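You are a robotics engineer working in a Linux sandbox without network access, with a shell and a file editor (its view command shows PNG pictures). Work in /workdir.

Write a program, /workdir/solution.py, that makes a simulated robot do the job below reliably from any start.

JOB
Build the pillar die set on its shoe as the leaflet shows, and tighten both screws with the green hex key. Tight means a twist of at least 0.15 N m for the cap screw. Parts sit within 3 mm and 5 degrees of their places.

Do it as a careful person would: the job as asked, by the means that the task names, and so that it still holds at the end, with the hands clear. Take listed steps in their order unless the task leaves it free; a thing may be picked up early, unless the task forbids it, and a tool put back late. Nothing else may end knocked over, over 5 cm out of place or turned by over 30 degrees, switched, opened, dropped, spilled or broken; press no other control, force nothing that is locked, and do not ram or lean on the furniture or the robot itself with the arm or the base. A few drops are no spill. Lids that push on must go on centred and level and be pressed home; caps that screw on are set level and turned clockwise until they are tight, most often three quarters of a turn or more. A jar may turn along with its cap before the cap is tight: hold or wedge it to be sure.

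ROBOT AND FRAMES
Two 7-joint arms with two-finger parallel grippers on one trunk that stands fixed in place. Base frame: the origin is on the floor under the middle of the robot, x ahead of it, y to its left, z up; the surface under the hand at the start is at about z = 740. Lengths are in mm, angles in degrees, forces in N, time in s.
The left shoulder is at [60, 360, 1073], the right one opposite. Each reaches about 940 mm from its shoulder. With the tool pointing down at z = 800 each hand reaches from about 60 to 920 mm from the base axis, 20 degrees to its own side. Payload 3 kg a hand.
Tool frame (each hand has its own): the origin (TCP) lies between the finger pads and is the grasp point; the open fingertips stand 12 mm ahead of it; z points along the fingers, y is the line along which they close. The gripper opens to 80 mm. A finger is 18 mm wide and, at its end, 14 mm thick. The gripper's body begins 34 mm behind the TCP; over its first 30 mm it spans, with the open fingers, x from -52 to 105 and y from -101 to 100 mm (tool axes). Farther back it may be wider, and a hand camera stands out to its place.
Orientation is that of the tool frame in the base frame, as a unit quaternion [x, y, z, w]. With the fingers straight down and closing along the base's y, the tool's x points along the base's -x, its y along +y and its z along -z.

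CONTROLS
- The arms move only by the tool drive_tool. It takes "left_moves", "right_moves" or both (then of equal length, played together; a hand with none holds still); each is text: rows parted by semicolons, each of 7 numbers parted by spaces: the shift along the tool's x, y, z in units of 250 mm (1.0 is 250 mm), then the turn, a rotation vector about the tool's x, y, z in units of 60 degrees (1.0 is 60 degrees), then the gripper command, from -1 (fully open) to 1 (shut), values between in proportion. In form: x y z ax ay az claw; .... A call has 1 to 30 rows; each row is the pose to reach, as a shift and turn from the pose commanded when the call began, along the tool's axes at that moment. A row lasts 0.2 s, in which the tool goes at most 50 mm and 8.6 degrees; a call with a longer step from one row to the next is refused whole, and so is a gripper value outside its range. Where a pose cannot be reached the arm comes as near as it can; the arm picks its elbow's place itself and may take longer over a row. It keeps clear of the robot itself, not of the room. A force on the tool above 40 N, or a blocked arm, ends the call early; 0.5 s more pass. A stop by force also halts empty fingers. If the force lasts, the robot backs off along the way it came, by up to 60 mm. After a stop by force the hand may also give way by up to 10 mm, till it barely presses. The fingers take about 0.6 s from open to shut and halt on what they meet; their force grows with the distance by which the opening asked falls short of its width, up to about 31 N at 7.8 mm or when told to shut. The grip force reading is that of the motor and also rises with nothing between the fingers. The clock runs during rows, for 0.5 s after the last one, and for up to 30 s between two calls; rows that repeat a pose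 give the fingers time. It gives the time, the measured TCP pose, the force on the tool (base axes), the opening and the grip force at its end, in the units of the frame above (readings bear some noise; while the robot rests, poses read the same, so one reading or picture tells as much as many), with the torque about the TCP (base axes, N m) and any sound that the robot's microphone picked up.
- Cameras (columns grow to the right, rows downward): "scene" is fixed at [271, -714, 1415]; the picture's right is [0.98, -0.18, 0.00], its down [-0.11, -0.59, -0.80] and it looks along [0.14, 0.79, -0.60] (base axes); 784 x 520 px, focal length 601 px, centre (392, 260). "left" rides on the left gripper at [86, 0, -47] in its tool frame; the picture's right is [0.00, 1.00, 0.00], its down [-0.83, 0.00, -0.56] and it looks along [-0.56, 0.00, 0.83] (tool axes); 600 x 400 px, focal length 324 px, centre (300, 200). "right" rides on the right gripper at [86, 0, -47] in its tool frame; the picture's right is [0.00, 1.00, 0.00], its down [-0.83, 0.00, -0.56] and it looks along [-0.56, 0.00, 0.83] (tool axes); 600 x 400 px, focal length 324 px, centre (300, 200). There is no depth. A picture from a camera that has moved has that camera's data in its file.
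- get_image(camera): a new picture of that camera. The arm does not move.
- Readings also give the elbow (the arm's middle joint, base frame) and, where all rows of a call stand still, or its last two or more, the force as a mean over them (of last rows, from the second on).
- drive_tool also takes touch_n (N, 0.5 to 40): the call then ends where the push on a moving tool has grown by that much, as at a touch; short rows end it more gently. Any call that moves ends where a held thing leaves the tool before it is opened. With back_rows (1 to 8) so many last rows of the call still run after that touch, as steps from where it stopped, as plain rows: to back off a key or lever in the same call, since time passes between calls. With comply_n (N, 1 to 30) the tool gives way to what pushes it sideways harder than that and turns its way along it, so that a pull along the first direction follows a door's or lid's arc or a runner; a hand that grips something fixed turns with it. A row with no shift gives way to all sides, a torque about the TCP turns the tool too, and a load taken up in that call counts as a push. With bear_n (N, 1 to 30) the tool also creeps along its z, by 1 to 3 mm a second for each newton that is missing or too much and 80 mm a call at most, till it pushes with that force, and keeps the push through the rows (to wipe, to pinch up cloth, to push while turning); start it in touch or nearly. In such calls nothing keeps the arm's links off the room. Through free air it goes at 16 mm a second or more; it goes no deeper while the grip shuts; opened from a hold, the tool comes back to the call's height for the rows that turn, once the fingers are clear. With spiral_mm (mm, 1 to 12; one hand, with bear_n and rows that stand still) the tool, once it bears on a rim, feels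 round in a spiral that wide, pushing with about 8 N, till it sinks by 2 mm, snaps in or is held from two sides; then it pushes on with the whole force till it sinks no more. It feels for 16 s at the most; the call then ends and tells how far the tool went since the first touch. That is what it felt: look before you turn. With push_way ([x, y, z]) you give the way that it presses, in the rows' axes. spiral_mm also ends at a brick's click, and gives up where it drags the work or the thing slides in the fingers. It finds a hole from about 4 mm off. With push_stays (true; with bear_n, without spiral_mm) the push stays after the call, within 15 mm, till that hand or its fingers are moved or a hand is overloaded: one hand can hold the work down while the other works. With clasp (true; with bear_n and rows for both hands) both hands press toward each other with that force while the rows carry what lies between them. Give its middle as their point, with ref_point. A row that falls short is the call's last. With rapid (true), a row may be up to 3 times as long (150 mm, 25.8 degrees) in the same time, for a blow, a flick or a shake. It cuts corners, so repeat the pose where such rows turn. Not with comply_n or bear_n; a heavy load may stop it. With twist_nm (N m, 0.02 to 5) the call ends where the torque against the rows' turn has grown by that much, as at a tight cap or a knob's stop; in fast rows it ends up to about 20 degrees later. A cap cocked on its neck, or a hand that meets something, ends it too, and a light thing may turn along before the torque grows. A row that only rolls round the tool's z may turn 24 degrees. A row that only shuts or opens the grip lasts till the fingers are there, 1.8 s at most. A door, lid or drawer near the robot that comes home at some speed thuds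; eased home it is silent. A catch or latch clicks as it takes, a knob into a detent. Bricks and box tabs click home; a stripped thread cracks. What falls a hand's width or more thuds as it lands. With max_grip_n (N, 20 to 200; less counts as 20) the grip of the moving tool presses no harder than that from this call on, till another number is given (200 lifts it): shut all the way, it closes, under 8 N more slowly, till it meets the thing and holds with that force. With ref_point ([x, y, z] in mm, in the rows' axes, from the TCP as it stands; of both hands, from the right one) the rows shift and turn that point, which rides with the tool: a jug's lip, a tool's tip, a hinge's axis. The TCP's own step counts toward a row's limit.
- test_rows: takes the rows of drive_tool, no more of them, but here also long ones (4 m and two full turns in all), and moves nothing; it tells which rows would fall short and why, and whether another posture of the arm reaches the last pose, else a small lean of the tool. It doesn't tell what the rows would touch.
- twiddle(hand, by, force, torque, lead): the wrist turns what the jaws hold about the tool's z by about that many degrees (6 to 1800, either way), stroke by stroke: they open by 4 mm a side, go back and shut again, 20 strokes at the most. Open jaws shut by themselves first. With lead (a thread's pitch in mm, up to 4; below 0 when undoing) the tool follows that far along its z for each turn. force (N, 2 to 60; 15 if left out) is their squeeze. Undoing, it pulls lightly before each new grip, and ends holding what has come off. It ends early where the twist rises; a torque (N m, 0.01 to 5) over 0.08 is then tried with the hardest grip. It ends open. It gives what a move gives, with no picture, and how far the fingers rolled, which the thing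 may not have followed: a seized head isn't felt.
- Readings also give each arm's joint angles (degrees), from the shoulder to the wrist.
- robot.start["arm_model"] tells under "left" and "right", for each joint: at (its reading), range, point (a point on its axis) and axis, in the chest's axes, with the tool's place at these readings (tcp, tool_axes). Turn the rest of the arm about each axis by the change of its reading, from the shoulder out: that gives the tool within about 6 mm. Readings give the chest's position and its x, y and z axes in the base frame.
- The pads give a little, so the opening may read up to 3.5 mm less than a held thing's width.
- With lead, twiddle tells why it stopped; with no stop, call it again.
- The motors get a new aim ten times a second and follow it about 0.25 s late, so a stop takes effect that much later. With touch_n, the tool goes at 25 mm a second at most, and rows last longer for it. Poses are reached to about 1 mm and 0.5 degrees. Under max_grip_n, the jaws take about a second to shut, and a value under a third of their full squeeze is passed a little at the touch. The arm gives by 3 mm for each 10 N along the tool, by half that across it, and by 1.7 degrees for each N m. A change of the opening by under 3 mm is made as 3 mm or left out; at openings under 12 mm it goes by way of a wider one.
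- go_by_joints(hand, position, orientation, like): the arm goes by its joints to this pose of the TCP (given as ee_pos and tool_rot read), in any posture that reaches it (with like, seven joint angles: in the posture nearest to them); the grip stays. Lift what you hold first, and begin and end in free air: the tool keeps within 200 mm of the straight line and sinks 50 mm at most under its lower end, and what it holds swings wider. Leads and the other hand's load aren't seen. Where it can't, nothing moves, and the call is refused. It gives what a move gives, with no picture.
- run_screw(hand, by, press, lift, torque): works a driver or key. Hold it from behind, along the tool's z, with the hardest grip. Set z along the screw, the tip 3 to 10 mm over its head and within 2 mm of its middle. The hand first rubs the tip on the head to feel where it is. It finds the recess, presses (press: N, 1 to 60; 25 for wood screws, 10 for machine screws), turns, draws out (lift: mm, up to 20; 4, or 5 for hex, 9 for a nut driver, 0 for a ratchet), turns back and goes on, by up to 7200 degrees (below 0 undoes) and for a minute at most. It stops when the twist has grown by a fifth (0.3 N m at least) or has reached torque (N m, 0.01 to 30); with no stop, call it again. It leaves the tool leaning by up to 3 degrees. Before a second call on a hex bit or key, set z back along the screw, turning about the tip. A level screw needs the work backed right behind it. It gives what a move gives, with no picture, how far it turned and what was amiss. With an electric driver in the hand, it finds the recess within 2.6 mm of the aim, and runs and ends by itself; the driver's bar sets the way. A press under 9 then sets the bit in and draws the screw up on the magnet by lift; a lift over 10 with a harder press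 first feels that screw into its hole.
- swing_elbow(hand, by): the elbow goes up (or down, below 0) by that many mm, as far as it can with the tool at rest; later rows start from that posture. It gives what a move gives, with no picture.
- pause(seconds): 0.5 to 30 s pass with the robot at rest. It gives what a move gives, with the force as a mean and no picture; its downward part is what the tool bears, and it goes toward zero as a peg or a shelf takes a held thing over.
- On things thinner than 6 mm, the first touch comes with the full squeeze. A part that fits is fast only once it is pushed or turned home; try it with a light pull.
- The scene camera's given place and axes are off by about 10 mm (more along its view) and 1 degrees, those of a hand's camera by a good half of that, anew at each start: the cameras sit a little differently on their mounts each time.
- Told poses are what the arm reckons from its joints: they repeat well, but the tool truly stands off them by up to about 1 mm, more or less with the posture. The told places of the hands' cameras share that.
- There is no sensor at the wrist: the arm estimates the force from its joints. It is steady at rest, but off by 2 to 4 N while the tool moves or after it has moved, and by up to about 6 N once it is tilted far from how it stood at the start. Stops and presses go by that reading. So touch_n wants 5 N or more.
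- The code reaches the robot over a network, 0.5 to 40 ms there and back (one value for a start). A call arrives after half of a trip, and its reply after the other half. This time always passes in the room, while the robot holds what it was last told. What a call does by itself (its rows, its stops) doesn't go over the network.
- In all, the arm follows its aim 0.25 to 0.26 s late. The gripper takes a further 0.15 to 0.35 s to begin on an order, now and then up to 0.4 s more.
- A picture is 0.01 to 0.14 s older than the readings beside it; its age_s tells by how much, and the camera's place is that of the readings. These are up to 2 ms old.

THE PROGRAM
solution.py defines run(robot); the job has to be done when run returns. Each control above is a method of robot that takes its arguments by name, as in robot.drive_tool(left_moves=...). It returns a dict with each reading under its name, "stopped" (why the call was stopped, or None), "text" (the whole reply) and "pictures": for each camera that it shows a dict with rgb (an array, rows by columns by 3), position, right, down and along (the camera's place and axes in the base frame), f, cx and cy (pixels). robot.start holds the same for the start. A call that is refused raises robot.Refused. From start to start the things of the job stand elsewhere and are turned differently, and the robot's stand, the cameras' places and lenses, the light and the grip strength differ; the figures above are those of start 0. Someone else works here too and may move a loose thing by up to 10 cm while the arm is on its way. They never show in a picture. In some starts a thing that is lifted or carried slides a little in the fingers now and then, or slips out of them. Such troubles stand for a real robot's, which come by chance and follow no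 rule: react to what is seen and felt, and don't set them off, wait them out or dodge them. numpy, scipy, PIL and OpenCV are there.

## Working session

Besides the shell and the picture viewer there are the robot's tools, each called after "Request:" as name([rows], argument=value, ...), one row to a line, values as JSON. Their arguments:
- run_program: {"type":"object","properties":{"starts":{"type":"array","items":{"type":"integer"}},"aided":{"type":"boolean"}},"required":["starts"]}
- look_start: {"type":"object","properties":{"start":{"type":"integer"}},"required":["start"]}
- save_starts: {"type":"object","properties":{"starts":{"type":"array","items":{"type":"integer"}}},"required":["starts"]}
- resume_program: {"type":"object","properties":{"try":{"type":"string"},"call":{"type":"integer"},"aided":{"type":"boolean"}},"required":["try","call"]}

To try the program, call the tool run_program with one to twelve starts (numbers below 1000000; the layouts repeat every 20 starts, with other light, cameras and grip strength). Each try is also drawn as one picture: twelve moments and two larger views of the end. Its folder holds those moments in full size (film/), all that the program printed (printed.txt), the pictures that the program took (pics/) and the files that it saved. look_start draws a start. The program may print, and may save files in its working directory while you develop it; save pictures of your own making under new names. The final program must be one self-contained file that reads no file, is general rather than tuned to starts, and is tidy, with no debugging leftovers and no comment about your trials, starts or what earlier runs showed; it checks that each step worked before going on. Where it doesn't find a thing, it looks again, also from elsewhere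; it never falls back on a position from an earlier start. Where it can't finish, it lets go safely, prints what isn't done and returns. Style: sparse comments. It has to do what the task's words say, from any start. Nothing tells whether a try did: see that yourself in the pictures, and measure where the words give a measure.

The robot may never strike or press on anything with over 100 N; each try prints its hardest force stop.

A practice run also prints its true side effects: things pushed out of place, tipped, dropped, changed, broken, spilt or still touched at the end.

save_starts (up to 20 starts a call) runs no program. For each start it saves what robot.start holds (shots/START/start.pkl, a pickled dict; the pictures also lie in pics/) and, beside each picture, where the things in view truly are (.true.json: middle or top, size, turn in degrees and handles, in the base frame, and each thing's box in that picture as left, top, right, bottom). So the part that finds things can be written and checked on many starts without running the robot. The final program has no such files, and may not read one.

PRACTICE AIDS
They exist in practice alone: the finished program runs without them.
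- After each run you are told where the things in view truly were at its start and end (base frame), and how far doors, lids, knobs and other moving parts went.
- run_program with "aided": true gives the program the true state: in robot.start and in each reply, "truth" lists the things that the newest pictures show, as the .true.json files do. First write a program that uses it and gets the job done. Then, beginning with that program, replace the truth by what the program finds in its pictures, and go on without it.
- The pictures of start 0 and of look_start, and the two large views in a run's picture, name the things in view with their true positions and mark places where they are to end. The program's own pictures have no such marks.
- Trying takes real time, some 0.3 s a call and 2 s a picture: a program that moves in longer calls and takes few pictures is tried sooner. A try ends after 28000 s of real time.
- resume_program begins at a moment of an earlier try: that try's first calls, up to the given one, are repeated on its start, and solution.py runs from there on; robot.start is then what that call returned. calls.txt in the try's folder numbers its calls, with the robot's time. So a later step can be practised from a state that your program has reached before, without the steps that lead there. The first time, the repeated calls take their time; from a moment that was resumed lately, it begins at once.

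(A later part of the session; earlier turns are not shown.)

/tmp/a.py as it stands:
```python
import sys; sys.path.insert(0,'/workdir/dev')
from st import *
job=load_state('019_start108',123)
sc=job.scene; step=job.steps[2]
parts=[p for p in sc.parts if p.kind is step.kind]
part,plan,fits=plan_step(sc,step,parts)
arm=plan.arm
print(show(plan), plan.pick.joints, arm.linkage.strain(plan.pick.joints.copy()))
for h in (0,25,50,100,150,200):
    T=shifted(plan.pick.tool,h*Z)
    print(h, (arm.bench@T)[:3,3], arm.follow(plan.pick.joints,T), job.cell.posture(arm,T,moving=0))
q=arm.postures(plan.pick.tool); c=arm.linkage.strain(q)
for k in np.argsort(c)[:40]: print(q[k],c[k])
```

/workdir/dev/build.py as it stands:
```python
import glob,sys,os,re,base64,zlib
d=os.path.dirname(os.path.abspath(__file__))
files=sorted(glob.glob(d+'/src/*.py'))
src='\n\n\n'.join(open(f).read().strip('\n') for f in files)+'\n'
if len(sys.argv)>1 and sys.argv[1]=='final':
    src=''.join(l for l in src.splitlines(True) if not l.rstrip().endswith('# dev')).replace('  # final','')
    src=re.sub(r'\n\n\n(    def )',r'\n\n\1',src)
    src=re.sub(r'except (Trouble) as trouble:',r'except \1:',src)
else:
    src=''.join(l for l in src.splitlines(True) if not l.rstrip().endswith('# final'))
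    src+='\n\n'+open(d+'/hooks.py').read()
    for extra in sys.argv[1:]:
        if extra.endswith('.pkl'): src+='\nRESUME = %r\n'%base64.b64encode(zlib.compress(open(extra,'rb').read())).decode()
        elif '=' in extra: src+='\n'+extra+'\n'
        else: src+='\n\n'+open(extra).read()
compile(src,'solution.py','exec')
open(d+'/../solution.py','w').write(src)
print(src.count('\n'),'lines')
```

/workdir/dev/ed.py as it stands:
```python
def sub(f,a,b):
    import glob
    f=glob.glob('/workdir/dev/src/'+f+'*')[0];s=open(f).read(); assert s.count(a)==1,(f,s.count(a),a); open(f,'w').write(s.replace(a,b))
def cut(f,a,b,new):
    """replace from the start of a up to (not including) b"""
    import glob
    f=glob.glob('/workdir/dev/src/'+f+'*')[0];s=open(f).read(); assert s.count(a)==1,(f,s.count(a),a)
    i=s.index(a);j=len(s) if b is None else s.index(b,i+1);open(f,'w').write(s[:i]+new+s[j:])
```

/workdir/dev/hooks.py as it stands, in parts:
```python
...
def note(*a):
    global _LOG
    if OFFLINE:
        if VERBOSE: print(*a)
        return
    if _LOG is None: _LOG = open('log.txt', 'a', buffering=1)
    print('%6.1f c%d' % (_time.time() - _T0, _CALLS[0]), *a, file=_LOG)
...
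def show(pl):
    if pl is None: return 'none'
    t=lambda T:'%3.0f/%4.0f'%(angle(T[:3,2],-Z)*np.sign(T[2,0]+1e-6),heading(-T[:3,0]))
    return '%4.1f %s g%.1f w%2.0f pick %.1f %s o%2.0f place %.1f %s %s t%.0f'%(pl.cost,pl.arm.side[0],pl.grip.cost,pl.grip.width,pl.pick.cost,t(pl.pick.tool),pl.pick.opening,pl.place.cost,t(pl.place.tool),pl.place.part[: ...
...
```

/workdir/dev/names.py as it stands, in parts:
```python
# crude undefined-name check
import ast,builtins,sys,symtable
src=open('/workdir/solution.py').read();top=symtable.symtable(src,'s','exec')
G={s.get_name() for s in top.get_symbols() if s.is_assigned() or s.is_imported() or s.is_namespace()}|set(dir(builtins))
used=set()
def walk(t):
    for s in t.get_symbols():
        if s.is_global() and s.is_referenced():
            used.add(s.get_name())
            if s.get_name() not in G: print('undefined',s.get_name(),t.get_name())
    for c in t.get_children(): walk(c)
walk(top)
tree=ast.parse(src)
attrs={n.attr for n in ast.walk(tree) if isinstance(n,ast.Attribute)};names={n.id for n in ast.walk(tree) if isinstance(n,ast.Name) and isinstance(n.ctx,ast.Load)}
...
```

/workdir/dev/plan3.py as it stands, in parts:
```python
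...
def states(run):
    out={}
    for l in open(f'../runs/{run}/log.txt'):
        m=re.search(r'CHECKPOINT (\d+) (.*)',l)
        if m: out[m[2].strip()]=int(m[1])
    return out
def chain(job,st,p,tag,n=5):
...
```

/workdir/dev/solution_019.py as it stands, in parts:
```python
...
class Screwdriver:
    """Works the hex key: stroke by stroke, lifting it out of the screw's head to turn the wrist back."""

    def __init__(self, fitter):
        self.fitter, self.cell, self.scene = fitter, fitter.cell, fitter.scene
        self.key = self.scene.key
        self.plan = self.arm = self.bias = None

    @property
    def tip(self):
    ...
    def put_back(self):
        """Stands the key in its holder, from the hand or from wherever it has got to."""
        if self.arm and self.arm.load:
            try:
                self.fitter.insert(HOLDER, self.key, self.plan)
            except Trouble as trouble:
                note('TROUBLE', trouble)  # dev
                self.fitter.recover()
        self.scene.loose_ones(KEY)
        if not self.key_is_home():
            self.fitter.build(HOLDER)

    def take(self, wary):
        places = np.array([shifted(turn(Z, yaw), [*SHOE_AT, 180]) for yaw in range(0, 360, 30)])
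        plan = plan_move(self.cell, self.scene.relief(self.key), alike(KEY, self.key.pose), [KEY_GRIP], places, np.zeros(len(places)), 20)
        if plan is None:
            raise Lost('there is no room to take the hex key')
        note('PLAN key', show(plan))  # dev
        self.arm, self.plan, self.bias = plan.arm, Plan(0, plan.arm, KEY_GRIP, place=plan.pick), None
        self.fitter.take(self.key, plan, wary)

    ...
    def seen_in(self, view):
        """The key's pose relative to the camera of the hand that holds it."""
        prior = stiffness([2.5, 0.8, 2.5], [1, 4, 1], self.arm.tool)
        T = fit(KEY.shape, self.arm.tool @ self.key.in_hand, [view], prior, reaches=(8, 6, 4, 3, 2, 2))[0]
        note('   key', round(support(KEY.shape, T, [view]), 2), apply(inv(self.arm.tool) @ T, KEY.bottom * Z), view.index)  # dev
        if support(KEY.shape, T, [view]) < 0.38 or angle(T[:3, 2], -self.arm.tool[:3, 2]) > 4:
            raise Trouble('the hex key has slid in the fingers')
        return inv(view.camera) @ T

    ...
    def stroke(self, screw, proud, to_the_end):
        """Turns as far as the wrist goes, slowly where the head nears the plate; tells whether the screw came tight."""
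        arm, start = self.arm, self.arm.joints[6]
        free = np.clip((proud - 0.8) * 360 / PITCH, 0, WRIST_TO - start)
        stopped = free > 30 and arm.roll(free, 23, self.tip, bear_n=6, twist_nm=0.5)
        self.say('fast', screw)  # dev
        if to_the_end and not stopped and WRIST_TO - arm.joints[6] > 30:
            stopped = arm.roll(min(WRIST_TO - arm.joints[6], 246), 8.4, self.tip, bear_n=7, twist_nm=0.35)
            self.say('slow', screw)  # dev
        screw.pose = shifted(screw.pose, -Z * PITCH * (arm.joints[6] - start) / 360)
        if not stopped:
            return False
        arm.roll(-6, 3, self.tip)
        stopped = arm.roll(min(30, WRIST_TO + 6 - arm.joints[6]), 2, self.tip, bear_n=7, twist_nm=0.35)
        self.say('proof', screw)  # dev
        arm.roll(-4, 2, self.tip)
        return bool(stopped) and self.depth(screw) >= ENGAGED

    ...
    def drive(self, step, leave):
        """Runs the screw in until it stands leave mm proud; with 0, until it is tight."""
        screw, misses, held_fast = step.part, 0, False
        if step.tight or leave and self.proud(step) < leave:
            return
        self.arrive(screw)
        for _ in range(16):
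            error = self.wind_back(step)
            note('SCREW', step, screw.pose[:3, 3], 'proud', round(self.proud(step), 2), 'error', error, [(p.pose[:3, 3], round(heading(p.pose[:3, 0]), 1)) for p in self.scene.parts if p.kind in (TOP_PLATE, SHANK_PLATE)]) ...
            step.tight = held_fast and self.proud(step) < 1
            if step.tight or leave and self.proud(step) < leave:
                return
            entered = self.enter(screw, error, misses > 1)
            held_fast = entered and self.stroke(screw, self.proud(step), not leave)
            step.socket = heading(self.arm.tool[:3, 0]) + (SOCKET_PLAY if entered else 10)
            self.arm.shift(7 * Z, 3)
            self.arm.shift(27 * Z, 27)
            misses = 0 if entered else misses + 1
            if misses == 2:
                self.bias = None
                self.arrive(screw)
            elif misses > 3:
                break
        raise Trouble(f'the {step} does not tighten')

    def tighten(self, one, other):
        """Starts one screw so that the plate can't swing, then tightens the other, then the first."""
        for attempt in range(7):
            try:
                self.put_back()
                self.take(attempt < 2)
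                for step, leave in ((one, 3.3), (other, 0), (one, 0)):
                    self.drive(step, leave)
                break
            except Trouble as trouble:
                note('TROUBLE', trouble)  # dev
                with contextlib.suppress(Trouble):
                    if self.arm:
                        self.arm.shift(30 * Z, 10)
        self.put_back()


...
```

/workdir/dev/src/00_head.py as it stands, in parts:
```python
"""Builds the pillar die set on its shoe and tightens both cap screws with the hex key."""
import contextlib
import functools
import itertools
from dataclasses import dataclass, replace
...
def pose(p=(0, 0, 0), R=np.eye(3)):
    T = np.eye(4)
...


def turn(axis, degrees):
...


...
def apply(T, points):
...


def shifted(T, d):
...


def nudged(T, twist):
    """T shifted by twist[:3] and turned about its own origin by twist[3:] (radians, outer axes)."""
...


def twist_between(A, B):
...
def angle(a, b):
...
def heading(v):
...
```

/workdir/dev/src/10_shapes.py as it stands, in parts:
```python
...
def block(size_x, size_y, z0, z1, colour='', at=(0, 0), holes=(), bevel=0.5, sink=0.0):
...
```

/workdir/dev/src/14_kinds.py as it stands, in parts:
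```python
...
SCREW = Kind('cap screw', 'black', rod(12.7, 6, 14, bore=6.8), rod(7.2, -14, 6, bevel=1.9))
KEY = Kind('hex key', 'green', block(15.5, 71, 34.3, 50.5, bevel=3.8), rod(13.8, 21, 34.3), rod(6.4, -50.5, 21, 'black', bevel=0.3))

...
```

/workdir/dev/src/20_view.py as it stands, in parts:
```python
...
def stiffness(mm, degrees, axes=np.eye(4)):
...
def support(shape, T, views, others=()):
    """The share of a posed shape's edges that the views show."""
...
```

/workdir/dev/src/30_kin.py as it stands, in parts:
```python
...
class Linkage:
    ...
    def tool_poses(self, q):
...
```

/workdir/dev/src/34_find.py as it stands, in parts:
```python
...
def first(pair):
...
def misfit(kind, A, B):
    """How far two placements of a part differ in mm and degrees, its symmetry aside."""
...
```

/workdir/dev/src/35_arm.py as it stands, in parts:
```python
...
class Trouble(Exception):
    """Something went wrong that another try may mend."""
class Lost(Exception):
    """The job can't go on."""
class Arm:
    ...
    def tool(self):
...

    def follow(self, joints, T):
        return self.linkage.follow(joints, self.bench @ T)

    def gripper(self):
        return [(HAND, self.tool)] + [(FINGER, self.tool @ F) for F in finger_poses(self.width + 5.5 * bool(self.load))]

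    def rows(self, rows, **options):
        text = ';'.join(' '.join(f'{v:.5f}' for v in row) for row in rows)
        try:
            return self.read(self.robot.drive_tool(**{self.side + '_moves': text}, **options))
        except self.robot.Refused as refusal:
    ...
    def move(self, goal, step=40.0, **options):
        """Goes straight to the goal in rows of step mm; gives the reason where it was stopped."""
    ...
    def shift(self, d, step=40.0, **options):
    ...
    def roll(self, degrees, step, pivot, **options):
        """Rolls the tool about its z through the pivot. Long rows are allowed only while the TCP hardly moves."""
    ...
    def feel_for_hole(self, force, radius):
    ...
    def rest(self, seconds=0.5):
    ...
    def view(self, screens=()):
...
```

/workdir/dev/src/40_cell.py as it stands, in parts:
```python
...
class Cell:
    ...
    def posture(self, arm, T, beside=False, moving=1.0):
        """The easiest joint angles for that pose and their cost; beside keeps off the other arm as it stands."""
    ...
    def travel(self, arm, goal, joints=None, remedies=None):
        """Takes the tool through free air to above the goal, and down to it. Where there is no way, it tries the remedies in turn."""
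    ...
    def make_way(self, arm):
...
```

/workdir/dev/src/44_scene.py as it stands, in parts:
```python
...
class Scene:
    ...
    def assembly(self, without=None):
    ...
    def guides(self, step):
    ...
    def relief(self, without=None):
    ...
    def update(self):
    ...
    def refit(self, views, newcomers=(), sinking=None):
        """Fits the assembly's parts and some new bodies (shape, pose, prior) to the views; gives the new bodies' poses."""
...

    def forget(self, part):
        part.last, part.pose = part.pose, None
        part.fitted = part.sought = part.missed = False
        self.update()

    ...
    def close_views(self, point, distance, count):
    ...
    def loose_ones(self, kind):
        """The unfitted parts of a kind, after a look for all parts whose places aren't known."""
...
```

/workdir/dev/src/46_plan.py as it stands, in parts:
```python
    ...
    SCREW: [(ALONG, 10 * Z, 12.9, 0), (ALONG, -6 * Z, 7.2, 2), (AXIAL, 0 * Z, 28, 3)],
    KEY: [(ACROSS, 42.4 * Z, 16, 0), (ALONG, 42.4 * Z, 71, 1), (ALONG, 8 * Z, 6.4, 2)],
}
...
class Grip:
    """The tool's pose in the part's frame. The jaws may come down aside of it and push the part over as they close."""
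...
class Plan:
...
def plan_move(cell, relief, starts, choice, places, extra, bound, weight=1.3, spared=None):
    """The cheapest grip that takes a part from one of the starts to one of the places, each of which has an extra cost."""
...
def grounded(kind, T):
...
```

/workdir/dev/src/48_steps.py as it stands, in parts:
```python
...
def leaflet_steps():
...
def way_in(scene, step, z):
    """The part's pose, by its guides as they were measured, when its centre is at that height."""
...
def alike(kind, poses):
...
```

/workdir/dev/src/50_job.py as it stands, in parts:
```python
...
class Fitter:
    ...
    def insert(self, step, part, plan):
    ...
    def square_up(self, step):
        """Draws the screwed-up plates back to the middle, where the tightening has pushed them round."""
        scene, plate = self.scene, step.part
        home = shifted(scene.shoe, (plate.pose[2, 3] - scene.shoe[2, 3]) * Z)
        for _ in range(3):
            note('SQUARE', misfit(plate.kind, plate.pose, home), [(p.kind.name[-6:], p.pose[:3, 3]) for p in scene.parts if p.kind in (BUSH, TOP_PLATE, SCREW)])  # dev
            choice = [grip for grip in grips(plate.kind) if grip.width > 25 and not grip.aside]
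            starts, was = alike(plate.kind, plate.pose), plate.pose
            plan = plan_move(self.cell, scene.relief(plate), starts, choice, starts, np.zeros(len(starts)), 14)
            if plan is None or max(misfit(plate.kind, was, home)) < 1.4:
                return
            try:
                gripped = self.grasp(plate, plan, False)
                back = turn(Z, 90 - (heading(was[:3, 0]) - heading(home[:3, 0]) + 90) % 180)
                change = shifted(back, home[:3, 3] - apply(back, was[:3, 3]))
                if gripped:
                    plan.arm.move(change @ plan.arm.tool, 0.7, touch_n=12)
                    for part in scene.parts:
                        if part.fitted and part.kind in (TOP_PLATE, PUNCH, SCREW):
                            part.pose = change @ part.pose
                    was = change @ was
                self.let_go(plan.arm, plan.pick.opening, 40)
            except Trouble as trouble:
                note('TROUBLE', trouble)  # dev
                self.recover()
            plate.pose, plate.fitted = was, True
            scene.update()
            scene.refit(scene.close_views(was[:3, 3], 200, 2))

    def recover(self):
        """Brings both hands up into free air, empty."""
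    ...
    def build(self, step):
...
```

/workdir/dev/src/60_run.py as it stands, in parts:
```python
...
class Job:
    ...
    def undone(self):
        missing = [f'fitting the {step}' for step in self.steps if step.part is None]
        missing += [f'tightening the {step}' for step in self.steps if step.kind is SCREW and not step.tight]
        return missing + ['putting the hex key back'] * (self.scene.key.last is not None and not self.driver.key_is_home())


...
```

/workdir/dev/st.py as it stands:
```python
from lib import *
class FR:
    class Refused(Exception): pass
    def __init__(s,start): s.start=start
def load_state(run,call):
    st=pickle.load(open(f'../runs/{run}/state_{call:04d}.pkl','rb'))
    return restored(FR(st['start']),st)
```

```bash
cd /workdir/dev && cat ed.py && python3 - <<'E'
from ed import *
sub('35','''    def follow(self, joints, T):
        return self.linkage.follow(joints, self.bench @ T)
''','''    def follow(self, joints, T):
        """The joint angles after a straight move from these to T; None where it can't be made."""
        start = self.linkage.tool_poses(joints)
        twist = twist_between(start, self.bench @ T)
        count = int(np.linalg.norm(twist[:3]) / 45) + 1
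        for k in range(1, count + 1):
            if joints is not None:
                joints = self.linkage.follow(joints, nudged(start, twist * k / count))
        return joints
''')
sub('14',"block(15.5, 71, 34.3, 50.5, bevel=3.8)","block(16, 70, 34.3, 50.5, bevel=3.6)")
sub('46',"(ALONG, 42.4 * Z, 71, 1)","(ALONG, 42.4 * Z, 70, 1)")
sub('00',"import contextlib\n","import contextlib\nimport copy\n")
sub('44','''    def forget(self, part):''','''    def verify(self, part, views):
        if support(part.kind.shape, part.pose, views, self.assembly(part)) < 0.45:
            part.fitted = False
            raise Lost(f'the {part.kind.name} has left its place')

    def forget(self, part):''')
sub('50','''            scene.refit(scene.close_views(was[:3, 3], 200, 2))
''','''            if views := scene.close_views(was[:3, 3], 200, 2):
                scene.refit(views)
                scene.verify(plate, views)
''')
sub('60',"if step.part is None]","if step.part is None or not step.part.fitted]")
E
cat > src/52_screws.py <<'E'
# ---------------------------------------------------------------- the screws

PITCH, ENGAGED, MOST_PROUD = 1.25, 2.3, 5.8
SOCKET_PLAY, WRIST_FROM, WRIST_TO = 6, -201, 107
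KEY_GRIP = Grip(shifted(ACROSS, 42 * Z), 16, 0)


class Screwdriver:
    """Works the hex key: stroke by stroke, lifting it out of the screw's head to turn the wrist back."""

    def __init__(self, fitter):
        self.fitter, self.cell, self.scene = fitter, fitter.cell, fitter.scene
        self.key = self.scene.key
        self.plan = self.arm = None
        self.snug, self.error = 0, np.zeros(3)

    @property
    def tip(self):
        return apply(self.key.in_hand, KEY.bottom * Z)

    def key_is_home(self):
        return self.key.pose is not None and np.less(misfit(KEY, self.key.pose, RACK_SEATS[KEY][0]), (6, 22)).all()

    def put_back(self):
        """Stands the key in its holder, from the hand or from wherever it has got to."""
        if self.arm and self.arm.load:
            try:
                self.fitter.insert(HOLDER, self.key, self.plan)
            except Trouble as trouble:
                note('TROUBLE', trouble)  # dev
                self.fitter.recover()
        self.scene.loose_ones(KEY)
        if not self.key_is_home():
            self.fitter.build(HOLDER)

    def take(self, wary):
        places = np.array([shifted(turn(Z, yaw), [*SHOE_AT, 180]) for yaw in range(0, 360, 30)])
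        plan = plan_move(self.cell, self.scene.relief(self.key), alike(KEY, self.key.pose), [KEY_GRIP], places, np.zeros(len(places)), 20)
        if plan is None:
            raise Lost('there is no room to take the hex key')
        note('PLAN key', show(plan))  # dev
        self.arm, self.plan = plan.arm, Plan(0, plan.arm, KEY_GRIP, place=plan.pick)
        self.cell.make_way(self.arm)
        self.fitter.take(self.key, plan, wary)
        self.snug = self.arm.width

    def above(self, screw, height, yaw):
        T = turn(Z, yaw) @ DOWN
        return shifted(T, apply(screw.pose, SCREW.top * Z) + height * Z - apply(T, self.tip) - self.error)

    def depth(self, screw):
        return (apply(screw.pose, SCREW.top * Z) - apply(self.arm.tool, self.tip) - self.error)[2]

    def proud(self, step):
        plate, = self.scene.guides(step)
        return step.part.pose[2, 3] - plate.pose[2, 3] + 11.8

    def arrive(self, screw):
        """Comes over the screw across the plate, where the key shows against a light ground."""
        T = self.above(screw, 30, 0)
        self.cell.travel(self.arm, T, self.cell.posture(self.arm, T, moving=0.2)[0])

    def gauge_key(self, before, after):
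        """Measures how the key sits in the fingers. It stands still in both views, while the ground behind it changes."""
        arm, twin = self.arm, copy.copy(before)
        twin.camera, twin.screens = after.camera, after.screens
        prior = stiffness([2, 0.8, 2], [1, 3, 1], arm.tool)
        T = fit(KEY.shape, arm.tool @ self.key.in_hand, [twin, after], prior, reaches=(8, 6, 4, 3, 2, 2))[0]
        note('   key', round(support(KEY.shape, T, [twin, after]), 2), apply(inv(arm.tool) @ T, KEY.bottom * Z), after.index, round(angle(T[:3, 2], -arm.tool[:3, 2]), 1))  # dev
        seen = support(KEY.shape, T, [twin, after]) > 0.45
        if seen:
            self.key.in_hand = inv(arm.tool) @ T
        if not seen or angle(T[:3, 2], -arm.tool[:3, 2]) > 3 or abs(self.tip[0]) > 6:
            raise Trouble('the hex key has slid in the fingers')

    def wind_back(self, step):
        """Unwinds the wrist to suit the socket's heading. Views before and after tell where the tip and the screw are."""
        arm, key, screw = self.arm, self.key, step.part
        before = arm.view([(KEY.shape, arm.tool @ key.in_hand)])
        room = arm.joints[6] - WRIST_FROM + 3
        arm.roll((room + heading(arm.tool[:3, 0]) - step.socket) % 60 - room, 23, self.tip)
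        after = arm.view()
        self.gauge_key(before, after)
        after.screens.append((KEY.shape, arm.tool @ key.in_hand))
        z = screw.pose[2, 3] + np.clip(self.proud(step), -0.3, MOST_PROUD) - self.proud(step)
        screw.pose = way_in(self.scene, replace(step, guide=TOP_PLATE), z)
        self.scene.refit([before, after], sinking=screw)
        self.scene.verify(*self.scene.guides(step), [before, after])
        self.error = apply(after.camera @ inv(arm.lens), self.tip) - apply(arm.tool, self.tip)

    def enter(self, screw, feel):
        """Tries the tip in the screw's head at several headings; tells whether it went in."""
        arm, yaw = self.arm, heading(-self.arm.tool[:3, 0])
        for twist in (0, 30, 45, 15):
            if twist:
                arm.shift(3 * Z, 3)
            arm.move(self.above(screw, 2.5, yaw - twist), 10)
            arm.move(self.above(screw, -4.5, yaw - twist), 1.2, touch_n=7)
            self.say('down %d' % twist, screw)  # dev
            if self.depth(screw) < -2:
                screw.pose = shifted(screw.pose, min(-self.depth(screw), 2.5) * Z)
            if self.depth(screw) < ENGAGED and feel and twist == 15:
                arm.feel_for_hole(8, 2)
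                self.say('felt', screw)  # dev
            if self.depth(screw) >= ENGAGED:
                return True
        return False

    def pried(self):
        return max(self.arm.width - self.snug, 0)

    def ease(self):
        """Rolls back into the socket's play, and further where the key has pried the jaws apart."""
        self.arm.roll(-7 - 3 * self.pried(), 3, self.tip)

    def stroke(self, step, to_the_end):
        """Turns as far as the wrist goes, slowly where the head nears the plate; tells whether the screw came tight."""
        arm, screw, start = self.arm, step.part, self.arm.joints[6]
        free = np.clip((self.proud(step) - 0.8) * 360 / PITCH, 0, WRIST_TO - start)
        stopped = free > 30 and arm.roll(free, 23, self.tip, bear_n=6, twist_nm=0.5)
        self.say('fast', screw)  # dev
        slowly = to_the_end and not stopped and WRIST_TO - arm.joints[6] > 30
        if slowly:
            stopped = arm.roll(min(WRIST_TO - arm.joints[6], 246), 8.4, self.tip, bear_n=7, twist_nm=0.35)
            self.say('slow', screw)  # dev
        screw.pose = shifted(screw.pose, -Z * PITCH * (arm.joints[6] - start) / 360)
        if stopped:
            self.ease()
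            stopped = arm.roll(min(24, WRIST_TO + 6 - arm.joints[6]), 2, self.tip, bear_n=7, twist_nm=0.3) or self.pried() > 0.25
            self.say('proof', screw)  # dev
            slowly = True
        step.socket = heading(arm.tool[:3, 0]) + SOCKET_PLAY + 3 * self.pried()
        tight = bool(stopped) and self.depth(screw) >= ENGAGED
        if slowly:
            self.ease()
        return tight

    def lift_out(self):
        """Draws the key out of the head; tells whether it came freely. One that sticks and lifts the top is rolled back."""
        arm, freely = self.arm, True
        for rise in (7, 5):
            arm.shift(rise * Z, 3)
            for _ in range(4):
                if arm.force[2] < -4:
                    note('STUCK', arm.force)  # dev
                    arm.roll(-4, 1, self.tip)
                    freely = False
        arm.shift(22 * Z, 22)
        return freely

    def say(self, what, screw):  # dev
        arm = self.arm  # dev
        note('   S', what, 'tip', apply(arm.tool, self.tip), 'depth', round(self.depth(screw), 2), 'F', arm.force, 'M', arm.torque, 'yaw', round(heading(arm.tool[:3, 0]), 1), 'q7', arm.joints[6], 'w', arm.width, [l for l in arm.said.splitlines() if not l.startswith(('left', 'right', 'chest', 't:'))])  # dev

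    def drive(self, step, leave):
        """Runs the screw in until it stands leave mm proud; with 0, until it is tight."""
        screw, misses, held_fast = step.part, 0, False
        if step.tight or leave and self.proud(step) < leave:
            return
        self.arrive(screw)
        for _ in range(16):
            self.wind_back(step)
            note('SCREW', step, screw.pose[:3, 3], 'proud', round(self.proud(step), 2), 'error', self.error, [(p.pose[:3, 3], round(heading(p.pose[:3, 0]), 1)) for p in self.scene.parts if p.kind in (TOP_PLATE, SHANK_PLATE)])  # dev
            step.tight = held_fast and self.proud(step) < 1
            if step.tight or leave and self.proud(step) < leave:
                return
            entered = self.enter(screw, misses > 1)
            held_fast = entered and self.stroke(step, not leave)
            held_fast &= self.lift_out()
            misses = 0 if entered else misses + 1
            if misses > 3:
                break
            if misses:
                step.socket += 7.5
                self.arrive(screw)
        raise Trouble(f'the {step} does not tighten')

    def tighten(self, one, other):
        """Starts one screw so that the plate can't swing, then tightens the other, then the first."""
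        try:
            for attempt in range(7):
                try:
                    self.put_back()
                    self.take(attempt < 2)
                    for step, leave in ((one, 3.3), (other, 0), (one, 0)):
                        self.drive(step, leave)
                    return
                except Trouble as trouble:
                    note('TROUBLE', trouble)  # dev
                    with contextlib.suppress(Trouble):
                        if self.arm:
                            self.lift_out()
        finally:
            self.put_back()
E
python3 names.py; cat plan3.py | head -80
```

```text
def sub(f,a,b):
    import glob
    f=glob.glob('/workdir/dev/src/'+f+'*')[0];s=open(f).read(); assert s.count(a)==1,(f,s.count(a),a); open(f,'w').write(s.replace(a,b))
def cut(f,a,b,new):
    """replace from the start of a up to (not including) b"""
    import glob
    f=glob.glob('/workdir/dev/src/'+f+'*')[0];s=open(f).read(); assert s.count(a)==1,(f,s.count(a),a)
    i=s.index(a);j=len(s) if b is None else s.index(b,i+1);open(f,'w').write(s[:i]+new+s[j:])
unused ['run'] ['np', 'run']
from st import *
import re
def states(run):
    out={}
    for l in open(f'../runs/{run}/log.txt'):
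        m=re.search(r'CHECKPOINT (\d+) (.*)',l)
        if m: out[m[2].strip()]=int(m[1])
    return out
def chain(job,st,p,tag,n=5):
    sc=job.scene;lines=[];t0=time.time()
    for k in range(n):
        res=plan_step(sc,st,[p])
        if res is None:
            push=plan_push(sc,p)
            if not push: lines.append('NONE');break
            lines.append('PUSH %s'%push[2].round());p.pose=shifted(p.pose,push[2]);p.pose=p.kind.tidy(Search([],[],sc.relief(p)).levelled(p.kind,p.pose,60));sc.update();continue
        _,pl,final=res
        lines.append(('fit' if final else 'SET')+show(pl))
        if final: break
        p.pose=p.kind.tidy(Search([],[],sc.relief(p)).levelled(p.kind,pl.place.part,60));sc.update()
    ok=lines[-1].startswith('fit')
    print('OK ' if ok else 'BAD',tag,len(lines),'%.0fs'%(time.time()-t0),[l[:7] for l in lines] if ok and not os.environ.get('V') else '\n      '.join(['']+lines),flush=True)
    return ok
if __name__=='__main__':
    run=sys.argv[1];S=states(run);rng=np.random.default_rng(int(os.environ.get('SEED',0)))
    for k in map(int,sys.argv[2:]):
        name=str(leaflet_steps()[k])
        for ri in range(len(leaflet_steps()[k].kind.rests)):
          for rep in range(int(os.environ.get('REP',1))):
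            job=load_state(run,S[name]);sc=job.scene;st=job.steps[k]
            p=[p for p in sc.parts if p.kind is st.kind and not p.fitted][0];rel=sc.relief(p);rest=st.kind.rests[ri]
            while True:
                T=shifted(turn(Z,rng.uniform(0,360))@grounded(st.kind,rest),[rng.uniform(-200,150),rng.uniform(-340,340),0])
                pts=apply(T,st.kind.skin);h=rel.at(pts,2);g=rel.at(pts,-2)
                if np.ptp(np.r_[h,g])<0.5 and h.max()<1: break
            p.pose=shifted(T,h.max()*Z);sc.update()
            chain(job,st,p,'%s rest %s at %s'%(name[:12],rest[2,:3].round(2),p.pose[:3,3].round()))
```

```bash
cd /workdir/dev && export OMP_NUM_THREADS=1 && python3 - <<'E'
from ed import *
cut('52','    def ease(self):','    def lift_out(self):','''    def ease(self, degrees):
        """Rolls back into the socket's play, and further where the key has pried the jaws apart."""
        self.arm.roll(-degrees - 3 * self.pried(), 3, self.tip)

    def stops_again(self, screw):
        self.ease(7)
        stopped = self.arm.roll(min(24, WRIST_TO + 6 - self.arm.joints[6]), 2, self.tip, bear_n=7, twist_nm=0.3)
        self.say('proof', screw)  # dev
        return (bool(stopped) or self.pried() > 0.25) and self.depth(screw) >= ENGAGED

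    def stroke(self, step, to_the_end):
        """Turns as far as the wrist goes, slowly where the head nears the plate; tells whether the screw came tight."""
        arm, screw, start = self.arm, step.part, self.arm.joints[6]
        free = np.clip((self.proud(step) - 0.8) * 360 / PITCH, 0, WRIST_TO - start)
        stopped = free > 30 and arm.roll(free, 23, self.tip, bear_n=6, twist_nm=0.5)
        self.say('fast', screw)  # dev
        if to_the_end and not stopped and WRIST_TO - arm.joints[6] > 30:
            stopped = arm.roll(min(WRIST_TO - arm.joints[6], 246), 8.4, self.tip, bear_n=7, twist_nm=0.35)
            self.say('slow', screw)  # dev
        screw.pose = shifted(screw.pose, -Z * PITCH * (arm.joints[6] - start) / 360)
        tight = bool(stopped) and self.stops_again(screw)
        step.socket = heading(arm.tool[:3, 0]) + SOCKET_PLAY + 3 * self.pried()
        self.ease(7 if stopped else 3)
        return tight

''')
sub('52','''                        if self.arm:
                            self.lift_out()
''','''                        if self.arm and self.arm.load:
                            self.lift_out()
                        else:
                            self.fitter.recover()
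''')
E
python3 /tmp/a.py | head -8; cat > /tmp/p5.py <<'E'
import sys; sys.path.insert(0,'/workdir/dev')
from plan3 import *
run='019_start108';S=states(run)
rng=np.random.default_rng(int(sys.argv[1]))
big='019_start103';SB=states(big)
for rep in range(int(sys.argv[2])):
    k=int(rng.choice([2,3,4,7,9,12,13,14]));name=str(leaflet_steps()[k])
    job=load_state(big,SB[name]);sc=job.scene;st=job.steps[k]
    for a in job.cell.arms: a.bench=shifted(a.bench,[455-a.bench[0,3],0,0])
    p=[p for p in sc.parts if p.kind is st.kind and not p.fitted][0];rel=sc.relief(p);rest=st.kind.rests[rng.integers(len(st.kind.rests))]
    while True:
        T=shifted(turn(Z,rng.uniform(0,360))@grounded(st.kind,rest),[rng.uniform(-200,-80),rng.choice([-1,1])*rng.uniform(150,400),0])
        pts=apply(T,st.kind.skin);h=rel.at(pts,2);g=rel.at(pts,-2)
        if np.ptp(np.r_[h,g])<0.5 and h.max()<1: break
    p.pose=shifted(T,h.max()*Z);sc.update()
    chain(job,st,p,'%s rest %s at %s'%(name[:12],rest[2,:3].round(2),p.pose[:3,3].round()))
E
(timeout 500 python3 /tmp/p5.py 1 30 > /tmp/p1.txt 2>&1 &); timeout 500 python3 /tmp/p5.py 2 30 > /tmp/p2.txt 2>&1; sleep 20; cat /tmp/p1.txt /tmp/p2.txt | cut -c1-170
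```

```text
 1.6 r g0.7 w52 pick 1.3   0/ 110 o66 place 0.3   0/  90 [-25   0  28] t0 [ 55.16  44.61  10.94 101.42 -13.3   35.31 -36.  ] 0.34798679697383894
0 [328.64 233.6  766.54] [ 55.16  44.61  10.94 101.42 -13.3   35.31 -36.  ] (array([ 51.97,  45.16,  14.32, 101.23, -17.38,  35.86, -33.5 ]), 0.3449589700617447)
25 [328.67 233.61 791.54] [ 54.65  41.53  11.61 102.58 -12.74  37.24 -36.34] (array([ 54.14,  41.67,  12.16, 102.42, -13.29,  37.39, -36.  ]), 0.34464906090533926)
50 [328.69 233.63 816.54] [ 54.14  38.63  12.29 103.32 -12.07  39.41 -36.75] (array([ 52.98,  38.88,  13.54, 103.12, -13.29,  39.63, -36.  ]), 0.342135571397844)
100 [328.74 233.66 866.54] [ 53.21  33.35  13.57 103.77 -10.63  44.2  -37.65] (array([ 50.21,  33.82,  16.88, 103.67, -13.29,  44.53, -36.  ]), 0.34167045646574534)
150 [328.8  233.69 916.54] [ 52.44  28.61  14.65 103.21  -9.14  49.4  -38.57] (array([ 52.28,  28.64,  14.83, 103.21,  -9.26,  49.42, -38.5 ]), 0.3394936942487284)
200 [328.85 233.72 966.54] [ 51.88  24.59  15.48 101.49  -7.76  55.03 -39.44] (array([ 49.35,  24.92,  18.35, 101.45,  -9.27,  55.18, -38.5 ]), 0.34217554563834623)
[ 51.97  45.16  14.32 101.23 -17.38  35.86 -33.5 ] 0.3449589700617447
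OK  spring on th rest [-1.  0.  0.] at [-183.  228.    3.] 1 3s ['fit 6.0']
OK  cap screw on rest [-0.  0. -1.] at [-151. -287.    2.] 2 16s ['SET19.8', 'fit 8.4']
OK  die plate rest [0. 0. 1.] at [-135.  347.   -6.] 1 2s ['fit 1.7']
OK  stripper bri rest [0. 0. 1.] at [-184. -251.   -3.] 1 5s ['fit 1.7']
OK  cap screw on rest [0. 0. 1.] at [-110. -271.   14.] 1 1s ['fit 2.6']
OK  stripper bri rest [0. 0. 1.] at [-181. -279.   -3.] 1 1s ['fit 1.6']
OK  cap screw on rest [0. 0. 1.] at [-107. -303.    2.] 1 1s ['fit 2.6']
OK  shank plate rest [-0.  0. -1.] at [-182.  355.    7.] 2 12s ['SET10.1', 'fit 5.9']
OK  die plate rest [-1.  0.  0.] at [-177.  198.   14.] 2 14s ['SET14.7', 'fit 6.4']
OK  shank plate rest [-1.  0.  0.] at [ -97. -369.    3.] 1 0s ['fit 6.5']
OK  stripper bri rest [-0.   -0.99  0.11] at [-199.  330.   26.] 1 1s ['fit 5.8']
OK  punch rest [-1.    0.    0.08] at [-174.  310.   -4.] 2 5s ['SET 9.1', 'fit 6.9']
OK  shank plate rest [-0.24 -0.57 -0.79] at [-182. -374.    9.] 2 9s ['SET 9.2', 'fit 5.9']
OK  spring on th rest [-1.  0.  0.] at [-197. -318.    3.] 1 2s ['fit 5.8']
OK  spring on th rest [-1.  0.  0.] at [ -94. -211.   15.] 1 2s ['fit 5.6']
OK  punch rest [-0.  0. -1.] at [-100.  166.   22.] 2 14s ['SET14.0', 'fit 7.5']
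OK  shank plate rest [-0.24 -0.57 -0.79] at [-113. -313.    9.] 2 10s ['SET 9.7', 'fit 5.6']
OK  die button rest [0. 0. 1.] at [-176.  399.   -2.] 1 29s ['fit 3.9']
OK  die plate rest [0. 0. 1.] at [-191.  341.   -6.] 1 0s ['fit 1.7']
OK  stripper bri rest [0. 0. 1.] at [-145. -360.   -3.] 1 1s ['fit 1.6']
OK  guide bush o rest [-0.  0. -1.] at [-176. -229.    3.] 2 5s ['SET13.1', 'fit 6.2']
OK  stripper bri rest [-1.  0.  0.] at [ -83. -344.    2.] 2 11s ['SET 9.1', 'fit 5.2']
OK  die button rest [-1.  0.  0.] at [-128. -322.   -1.] 1 15s ['fit 7.7']
OK  cap screw on rest [-0.99  0.    0.14] at [-152.  362.   -7.] 1 2s ['fit 7.8']
OK  stripper bri rest [-0.  0. -1.] at [-177. -248.   -3.] 3 25s ['SET26.2', 'SET16.4', 'fit 6.5']
OK  cap screw on rest [0. 0. 1.] at [-153.  306.    2.] 1 1s ['fit 2.5']
OK  cap screw on rest [-0.  0. -1.] at [-163.  249.    2.] 2 16s ['SET18.6', 'fit 8.4']
OK  punch rest [-0.  0. -1.] at [-81. 240.  22.] 2 11s ['SET13.5', 'fit 7.1']
OK  shank plate rest [-0.  0. -1.] at [-198.  400.    7.] 2 10s ['SET10.2', 'fit 5.9']
OK  stripper bri rest [-0.93  0.    0.35] at [-127. -352.    0.] 1 1s ['fit 4.9']
OK  shank plate rest [-0. -1.  0.] at [-177. -164.   26.] 1 4s ['fit 6.7']
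OK  guide bush o rest [0. 0. 1.] at [-149. -308.    3.] 1 2s ['fit 1.4']
OK  cap screw on rest [-0.  0. -1.] at [-153. -236.    2.] 2 19s ['SET19.8', 'fit 8.1']
OK  die button rest [-1.  0.  0.] at [-107.  230.   11.] 1 17s ['fit 8.0']
OK  cap screw on rest [-0.  0. -1.] at [-117.  176.   14.] 2 15s ['SET18.5', 'fit 8.0']
OK  die plate rest [-1.  0.  0.] at [-118. -362.   14.] 2 15s ['SET14.9', 'fit 6.4']
OK  guide bush o rest [-0.99  0.   -0.13] at [-138.  366.    2.] 2 8s ['SET 8.0', 'fit 5.6']
OK  guide bush o rest [0. 0. 1.] at [-126. -357.    3.] 1 1s ['fit 1.4']
OK  spring on th rest [0. 0. 1.] at [-159.  204.   13.] 1 41s ['fit 3.3']
OK  guide bush o rest [0. 0. 1.] at [-100. -393.    3.] 1 1s ['fit 1.6']
OK  spring on th rest [-1.  0.  0.] at [-151.  199.    3.] 1 48s ['fit 8.7']
OK  cap screw on rest [0. 0. 1.] at [-188. -263.    2.] 1 1s ['fit 2.6']
OK  guide bush o rest [-0.99  0.   -0.13] at [-140. -338.    2.] 2 8s ['SET 7.5', 'fit 5.7']
OK  cap screw on rest [0. 0. 1.] at [-139.  391.    2.] 1 1s ['fit 2.8']
OK  guide bush o rest [0. 0. 1.] at [-106. -153.   15.] 1 0s ['fit 1.3']
OK  die plate rest [0. 0. 1.] at [-182. -202.   -6.] 1 0s ['fit 1.4']
OK  shank plate rest [-1.  0.  0.] at [-126. -377.    3.] 1 0s ['fit 7.1']
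OK  stripper bri rest [-0.   -0.99  0.11] at [-175.  291.   26.] 1 18s ['fit 7.9']
OK  cap screw on rest [-0.  0. -1.] at [-178. -317.    2.] 2 15s ['SET19.1', 'fit 8.8']
OK  spring on th rest [-1.  0.  0.] at [-101.  348.    3.] 1 2s ['fit 6.2']
OK  guide bush o rest [-0.99  0.   -0.13] at [-127. -392.    2.] 1 0s ['fit 5.6']
OK  shank plate rest [0. 0. 1.] at [-165.  176.    7.] 1 1s ['fit 2.7']
OK  guide bush o rest [0. 0. 1.] at [-102. -179.   15.] 1 0s ['fit 1.3']
OK  die plate rest [-1.  0.  0.] at [-171. -240.   14.] 2 14s ['SET14.5', 'fit 6.4']
OK  punch rest [-1.    0.    0.08] at [-144.  297.   -4.] 2 4s ['SET10.8', 'fit 6.9']
OK  guide bush o rest [-0.99  0.   -0.13] at [-93. 188.  14.] 2 5s ['SET 7.1', 'fit 5.6']
OK  die button rest [-1.  0.  0.] at [ -85. -328.   -1.] 2 29s ['SET12.9', 'fit 7.8']
OK  die plate rest [-1.  0.  0.] at [-168. -256.   14.] 2 14s ['SET14.7', 'fit 6.4']
OK  stripper bri rest [-0.   -0.99  0.11] at [ -86. -188.   38.] 1 1s ['fit 4.5']
OK  die button rest [-1.  0.  0.] at [-141.  334.   -1.] 1 2s ['fit 7.5']
```

```bash
cd /workdir/dev && python3 build.py ../runs/019_start115/state_0569.pkl && python3 -m pyflakes ../solution.py 2>/dev/null | head; sed -n 567,571p ../runs/019_start115/calls.txt; grep -E "c56[89] " ../runs/019_start115/log.txt | cut -c1-150
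```

```text
2343 lines
567 818.8 s get_image
568 819.9 s pause
569 819.9 s get_image
570 822.0 s drive_tool
571 823.9 s go_by_joints
1422.7 c568 left t 819.9 at [ 47.51  93.66 216.41] F [ 0.8 -0.6 -1.6] w 27.2 q [  14.   16.    9.  116.   39.   60. -120.] 
1423.5 c569 picture 105 left
1423.7 c569    adjust cams [(104, array([-0.33,  0.26,  0.12, -0.01,  0.03, -0.07])), (105, array([ 0.14, -0.39,  0.35,  0.02,  0.03, -0.04]))]
1423.8 c569 confirm cap screw on the right 0.56 [-24.53 -27.06 105.25] lean [0.49 0.29] yaw -0.5 profile [(105, 0.56), (108, 0.29), (110, 0.24), (114,
1424.4 c569    adjust cams [(104, array([-0.16, -0.01, -0.07,  0.01, -0.  , -0.02])), (105, array([-0.24, -0.05, -0.13, -0.01,  0.01,  0.04]))]
1424.4 c569    refit []
1424.4 c569 CHECKPOINT 569 built
1424.5 c569 PLAN key  0.4 r g0.0 w16 pick 0.1   1/ 180 o30 place 0.3   0/ 120 [-25   0 180] t0
```

Request:
resume_program(try="019_start115", call=569)

```text
start 115: the program crashed; ended at 820 s after 0 calls; force stops 0; side effects: none; picture: runs/022_start115/film.png
truly, at the start (base frame, mm): guide pillar middle [607.0, 222.0, 809.0], turned -90.0 degrees; dowel middle [607.0, 137.0, 775.0], turned -90.0 degrees; urethane spring middle [548.0, 129.0, 777.0], turned 26.0 degrees; guide bush middle [406.0, 243.0, 767.0], turned 50.0 degrees; guide pillar middle [607.0, 177.0, 809.0], turned -90.0 degrees; dowel middle [607.0, 103.0, 775.0], turned -90.0 degrees; urethane spring middle [419.0, 93.0, 777.0], turned -16.0 degrees; guide bush middle [443.0, 162.0, 767.0], turned -98.0 degrees; die plate middle [494.0, 258.0, 756.0], turned -34.0 degrees; die button middle [387.0, -6.0, 762.0], turned -95.0 degrees; stripper bridge middle [359.0, -181.0, 752.0], turned 98.0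 degrees; blue top plate middle [597.0, -40.0, 759.0], turned -90.0 degrees; headed punch middle [642.0, -239.0, 762.0], turned -96.0 degrees; shank plate middle [458.0, -250.0, 771.0], turned -149.0 degrees; cap screw middle [526.0, -156.0, 757.0], turned 158.0 degrees; cap screw middle [403.0, -57.0, 757.0], turned 75.0 degrees
truly, at the end (base frame, mm): guide pillar middle [480.0, -104.0, 811.0], turned -149.0 degrees; urethane spring middle [480.0, -104.0, 799.0], turned 52.0 degrees; guide bush middle [480.0, -104.0, 839.0], turned -81.0 degrees; guide pillar middle [480.0, 25.0, 811.0], turned 150.0 degrees; urethane spring middle [480.0, 25.0, 799.0], turned -69.0 degrees; guide bush middle [481.0, 25.0, 839.0], turned 114.0 degrees; die plate middle [480.0, -39.0, 780.0], turned -90.0 degrees; die button middle [480.0, -39.0, 784.0], turned -76.0 degrees; stripper bridge middle [480.0, -40.0, 795.0], turned 90.0 degrees; blue top plate middle [481.0, -39.0, 837.0], turned -90.0 degrees; shank plate middle [481.0, -40.0, 863.0], turned -90.0 degrees; cap screw middle [481.0, -66.0, 857.0], turned -76.0 degrees; cap screw middle [481.0, -12.0, 857.0], turned 60.0 degrees; die shoe middle [480.0, -40.0, 763.0], turned -90.0 degrees; pillar set board middle [505.0, -40.0, 763.0], turned -90.0 degrees; green hex key middle [607.0, -302.0, 818.0], turned 0.0 degrees
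Traceback (most recent call last):
  File "solution.py", line 2259, in run
    job = Job(robot)
  File "solution.py", line 2233, in __init__
    self.cell = Cell(robot)
                ~~~~^^^^^^^
  File "solution.py", line 1027, in __init__
    self.arms = Arm(robot, 'left'), Arm(robot, 'right')
                                    ~~~^^^^^^^^^^^^^^^^
  File "solution.py", line 906, in __init__
    self.told_lens = inv(self.told) @ camera_pose(robot.start['pictures'][side])
                                                  ~~~~~~~~~~~~~~~~~~~~~~~^^^^^^
KeyError: 'right'
```

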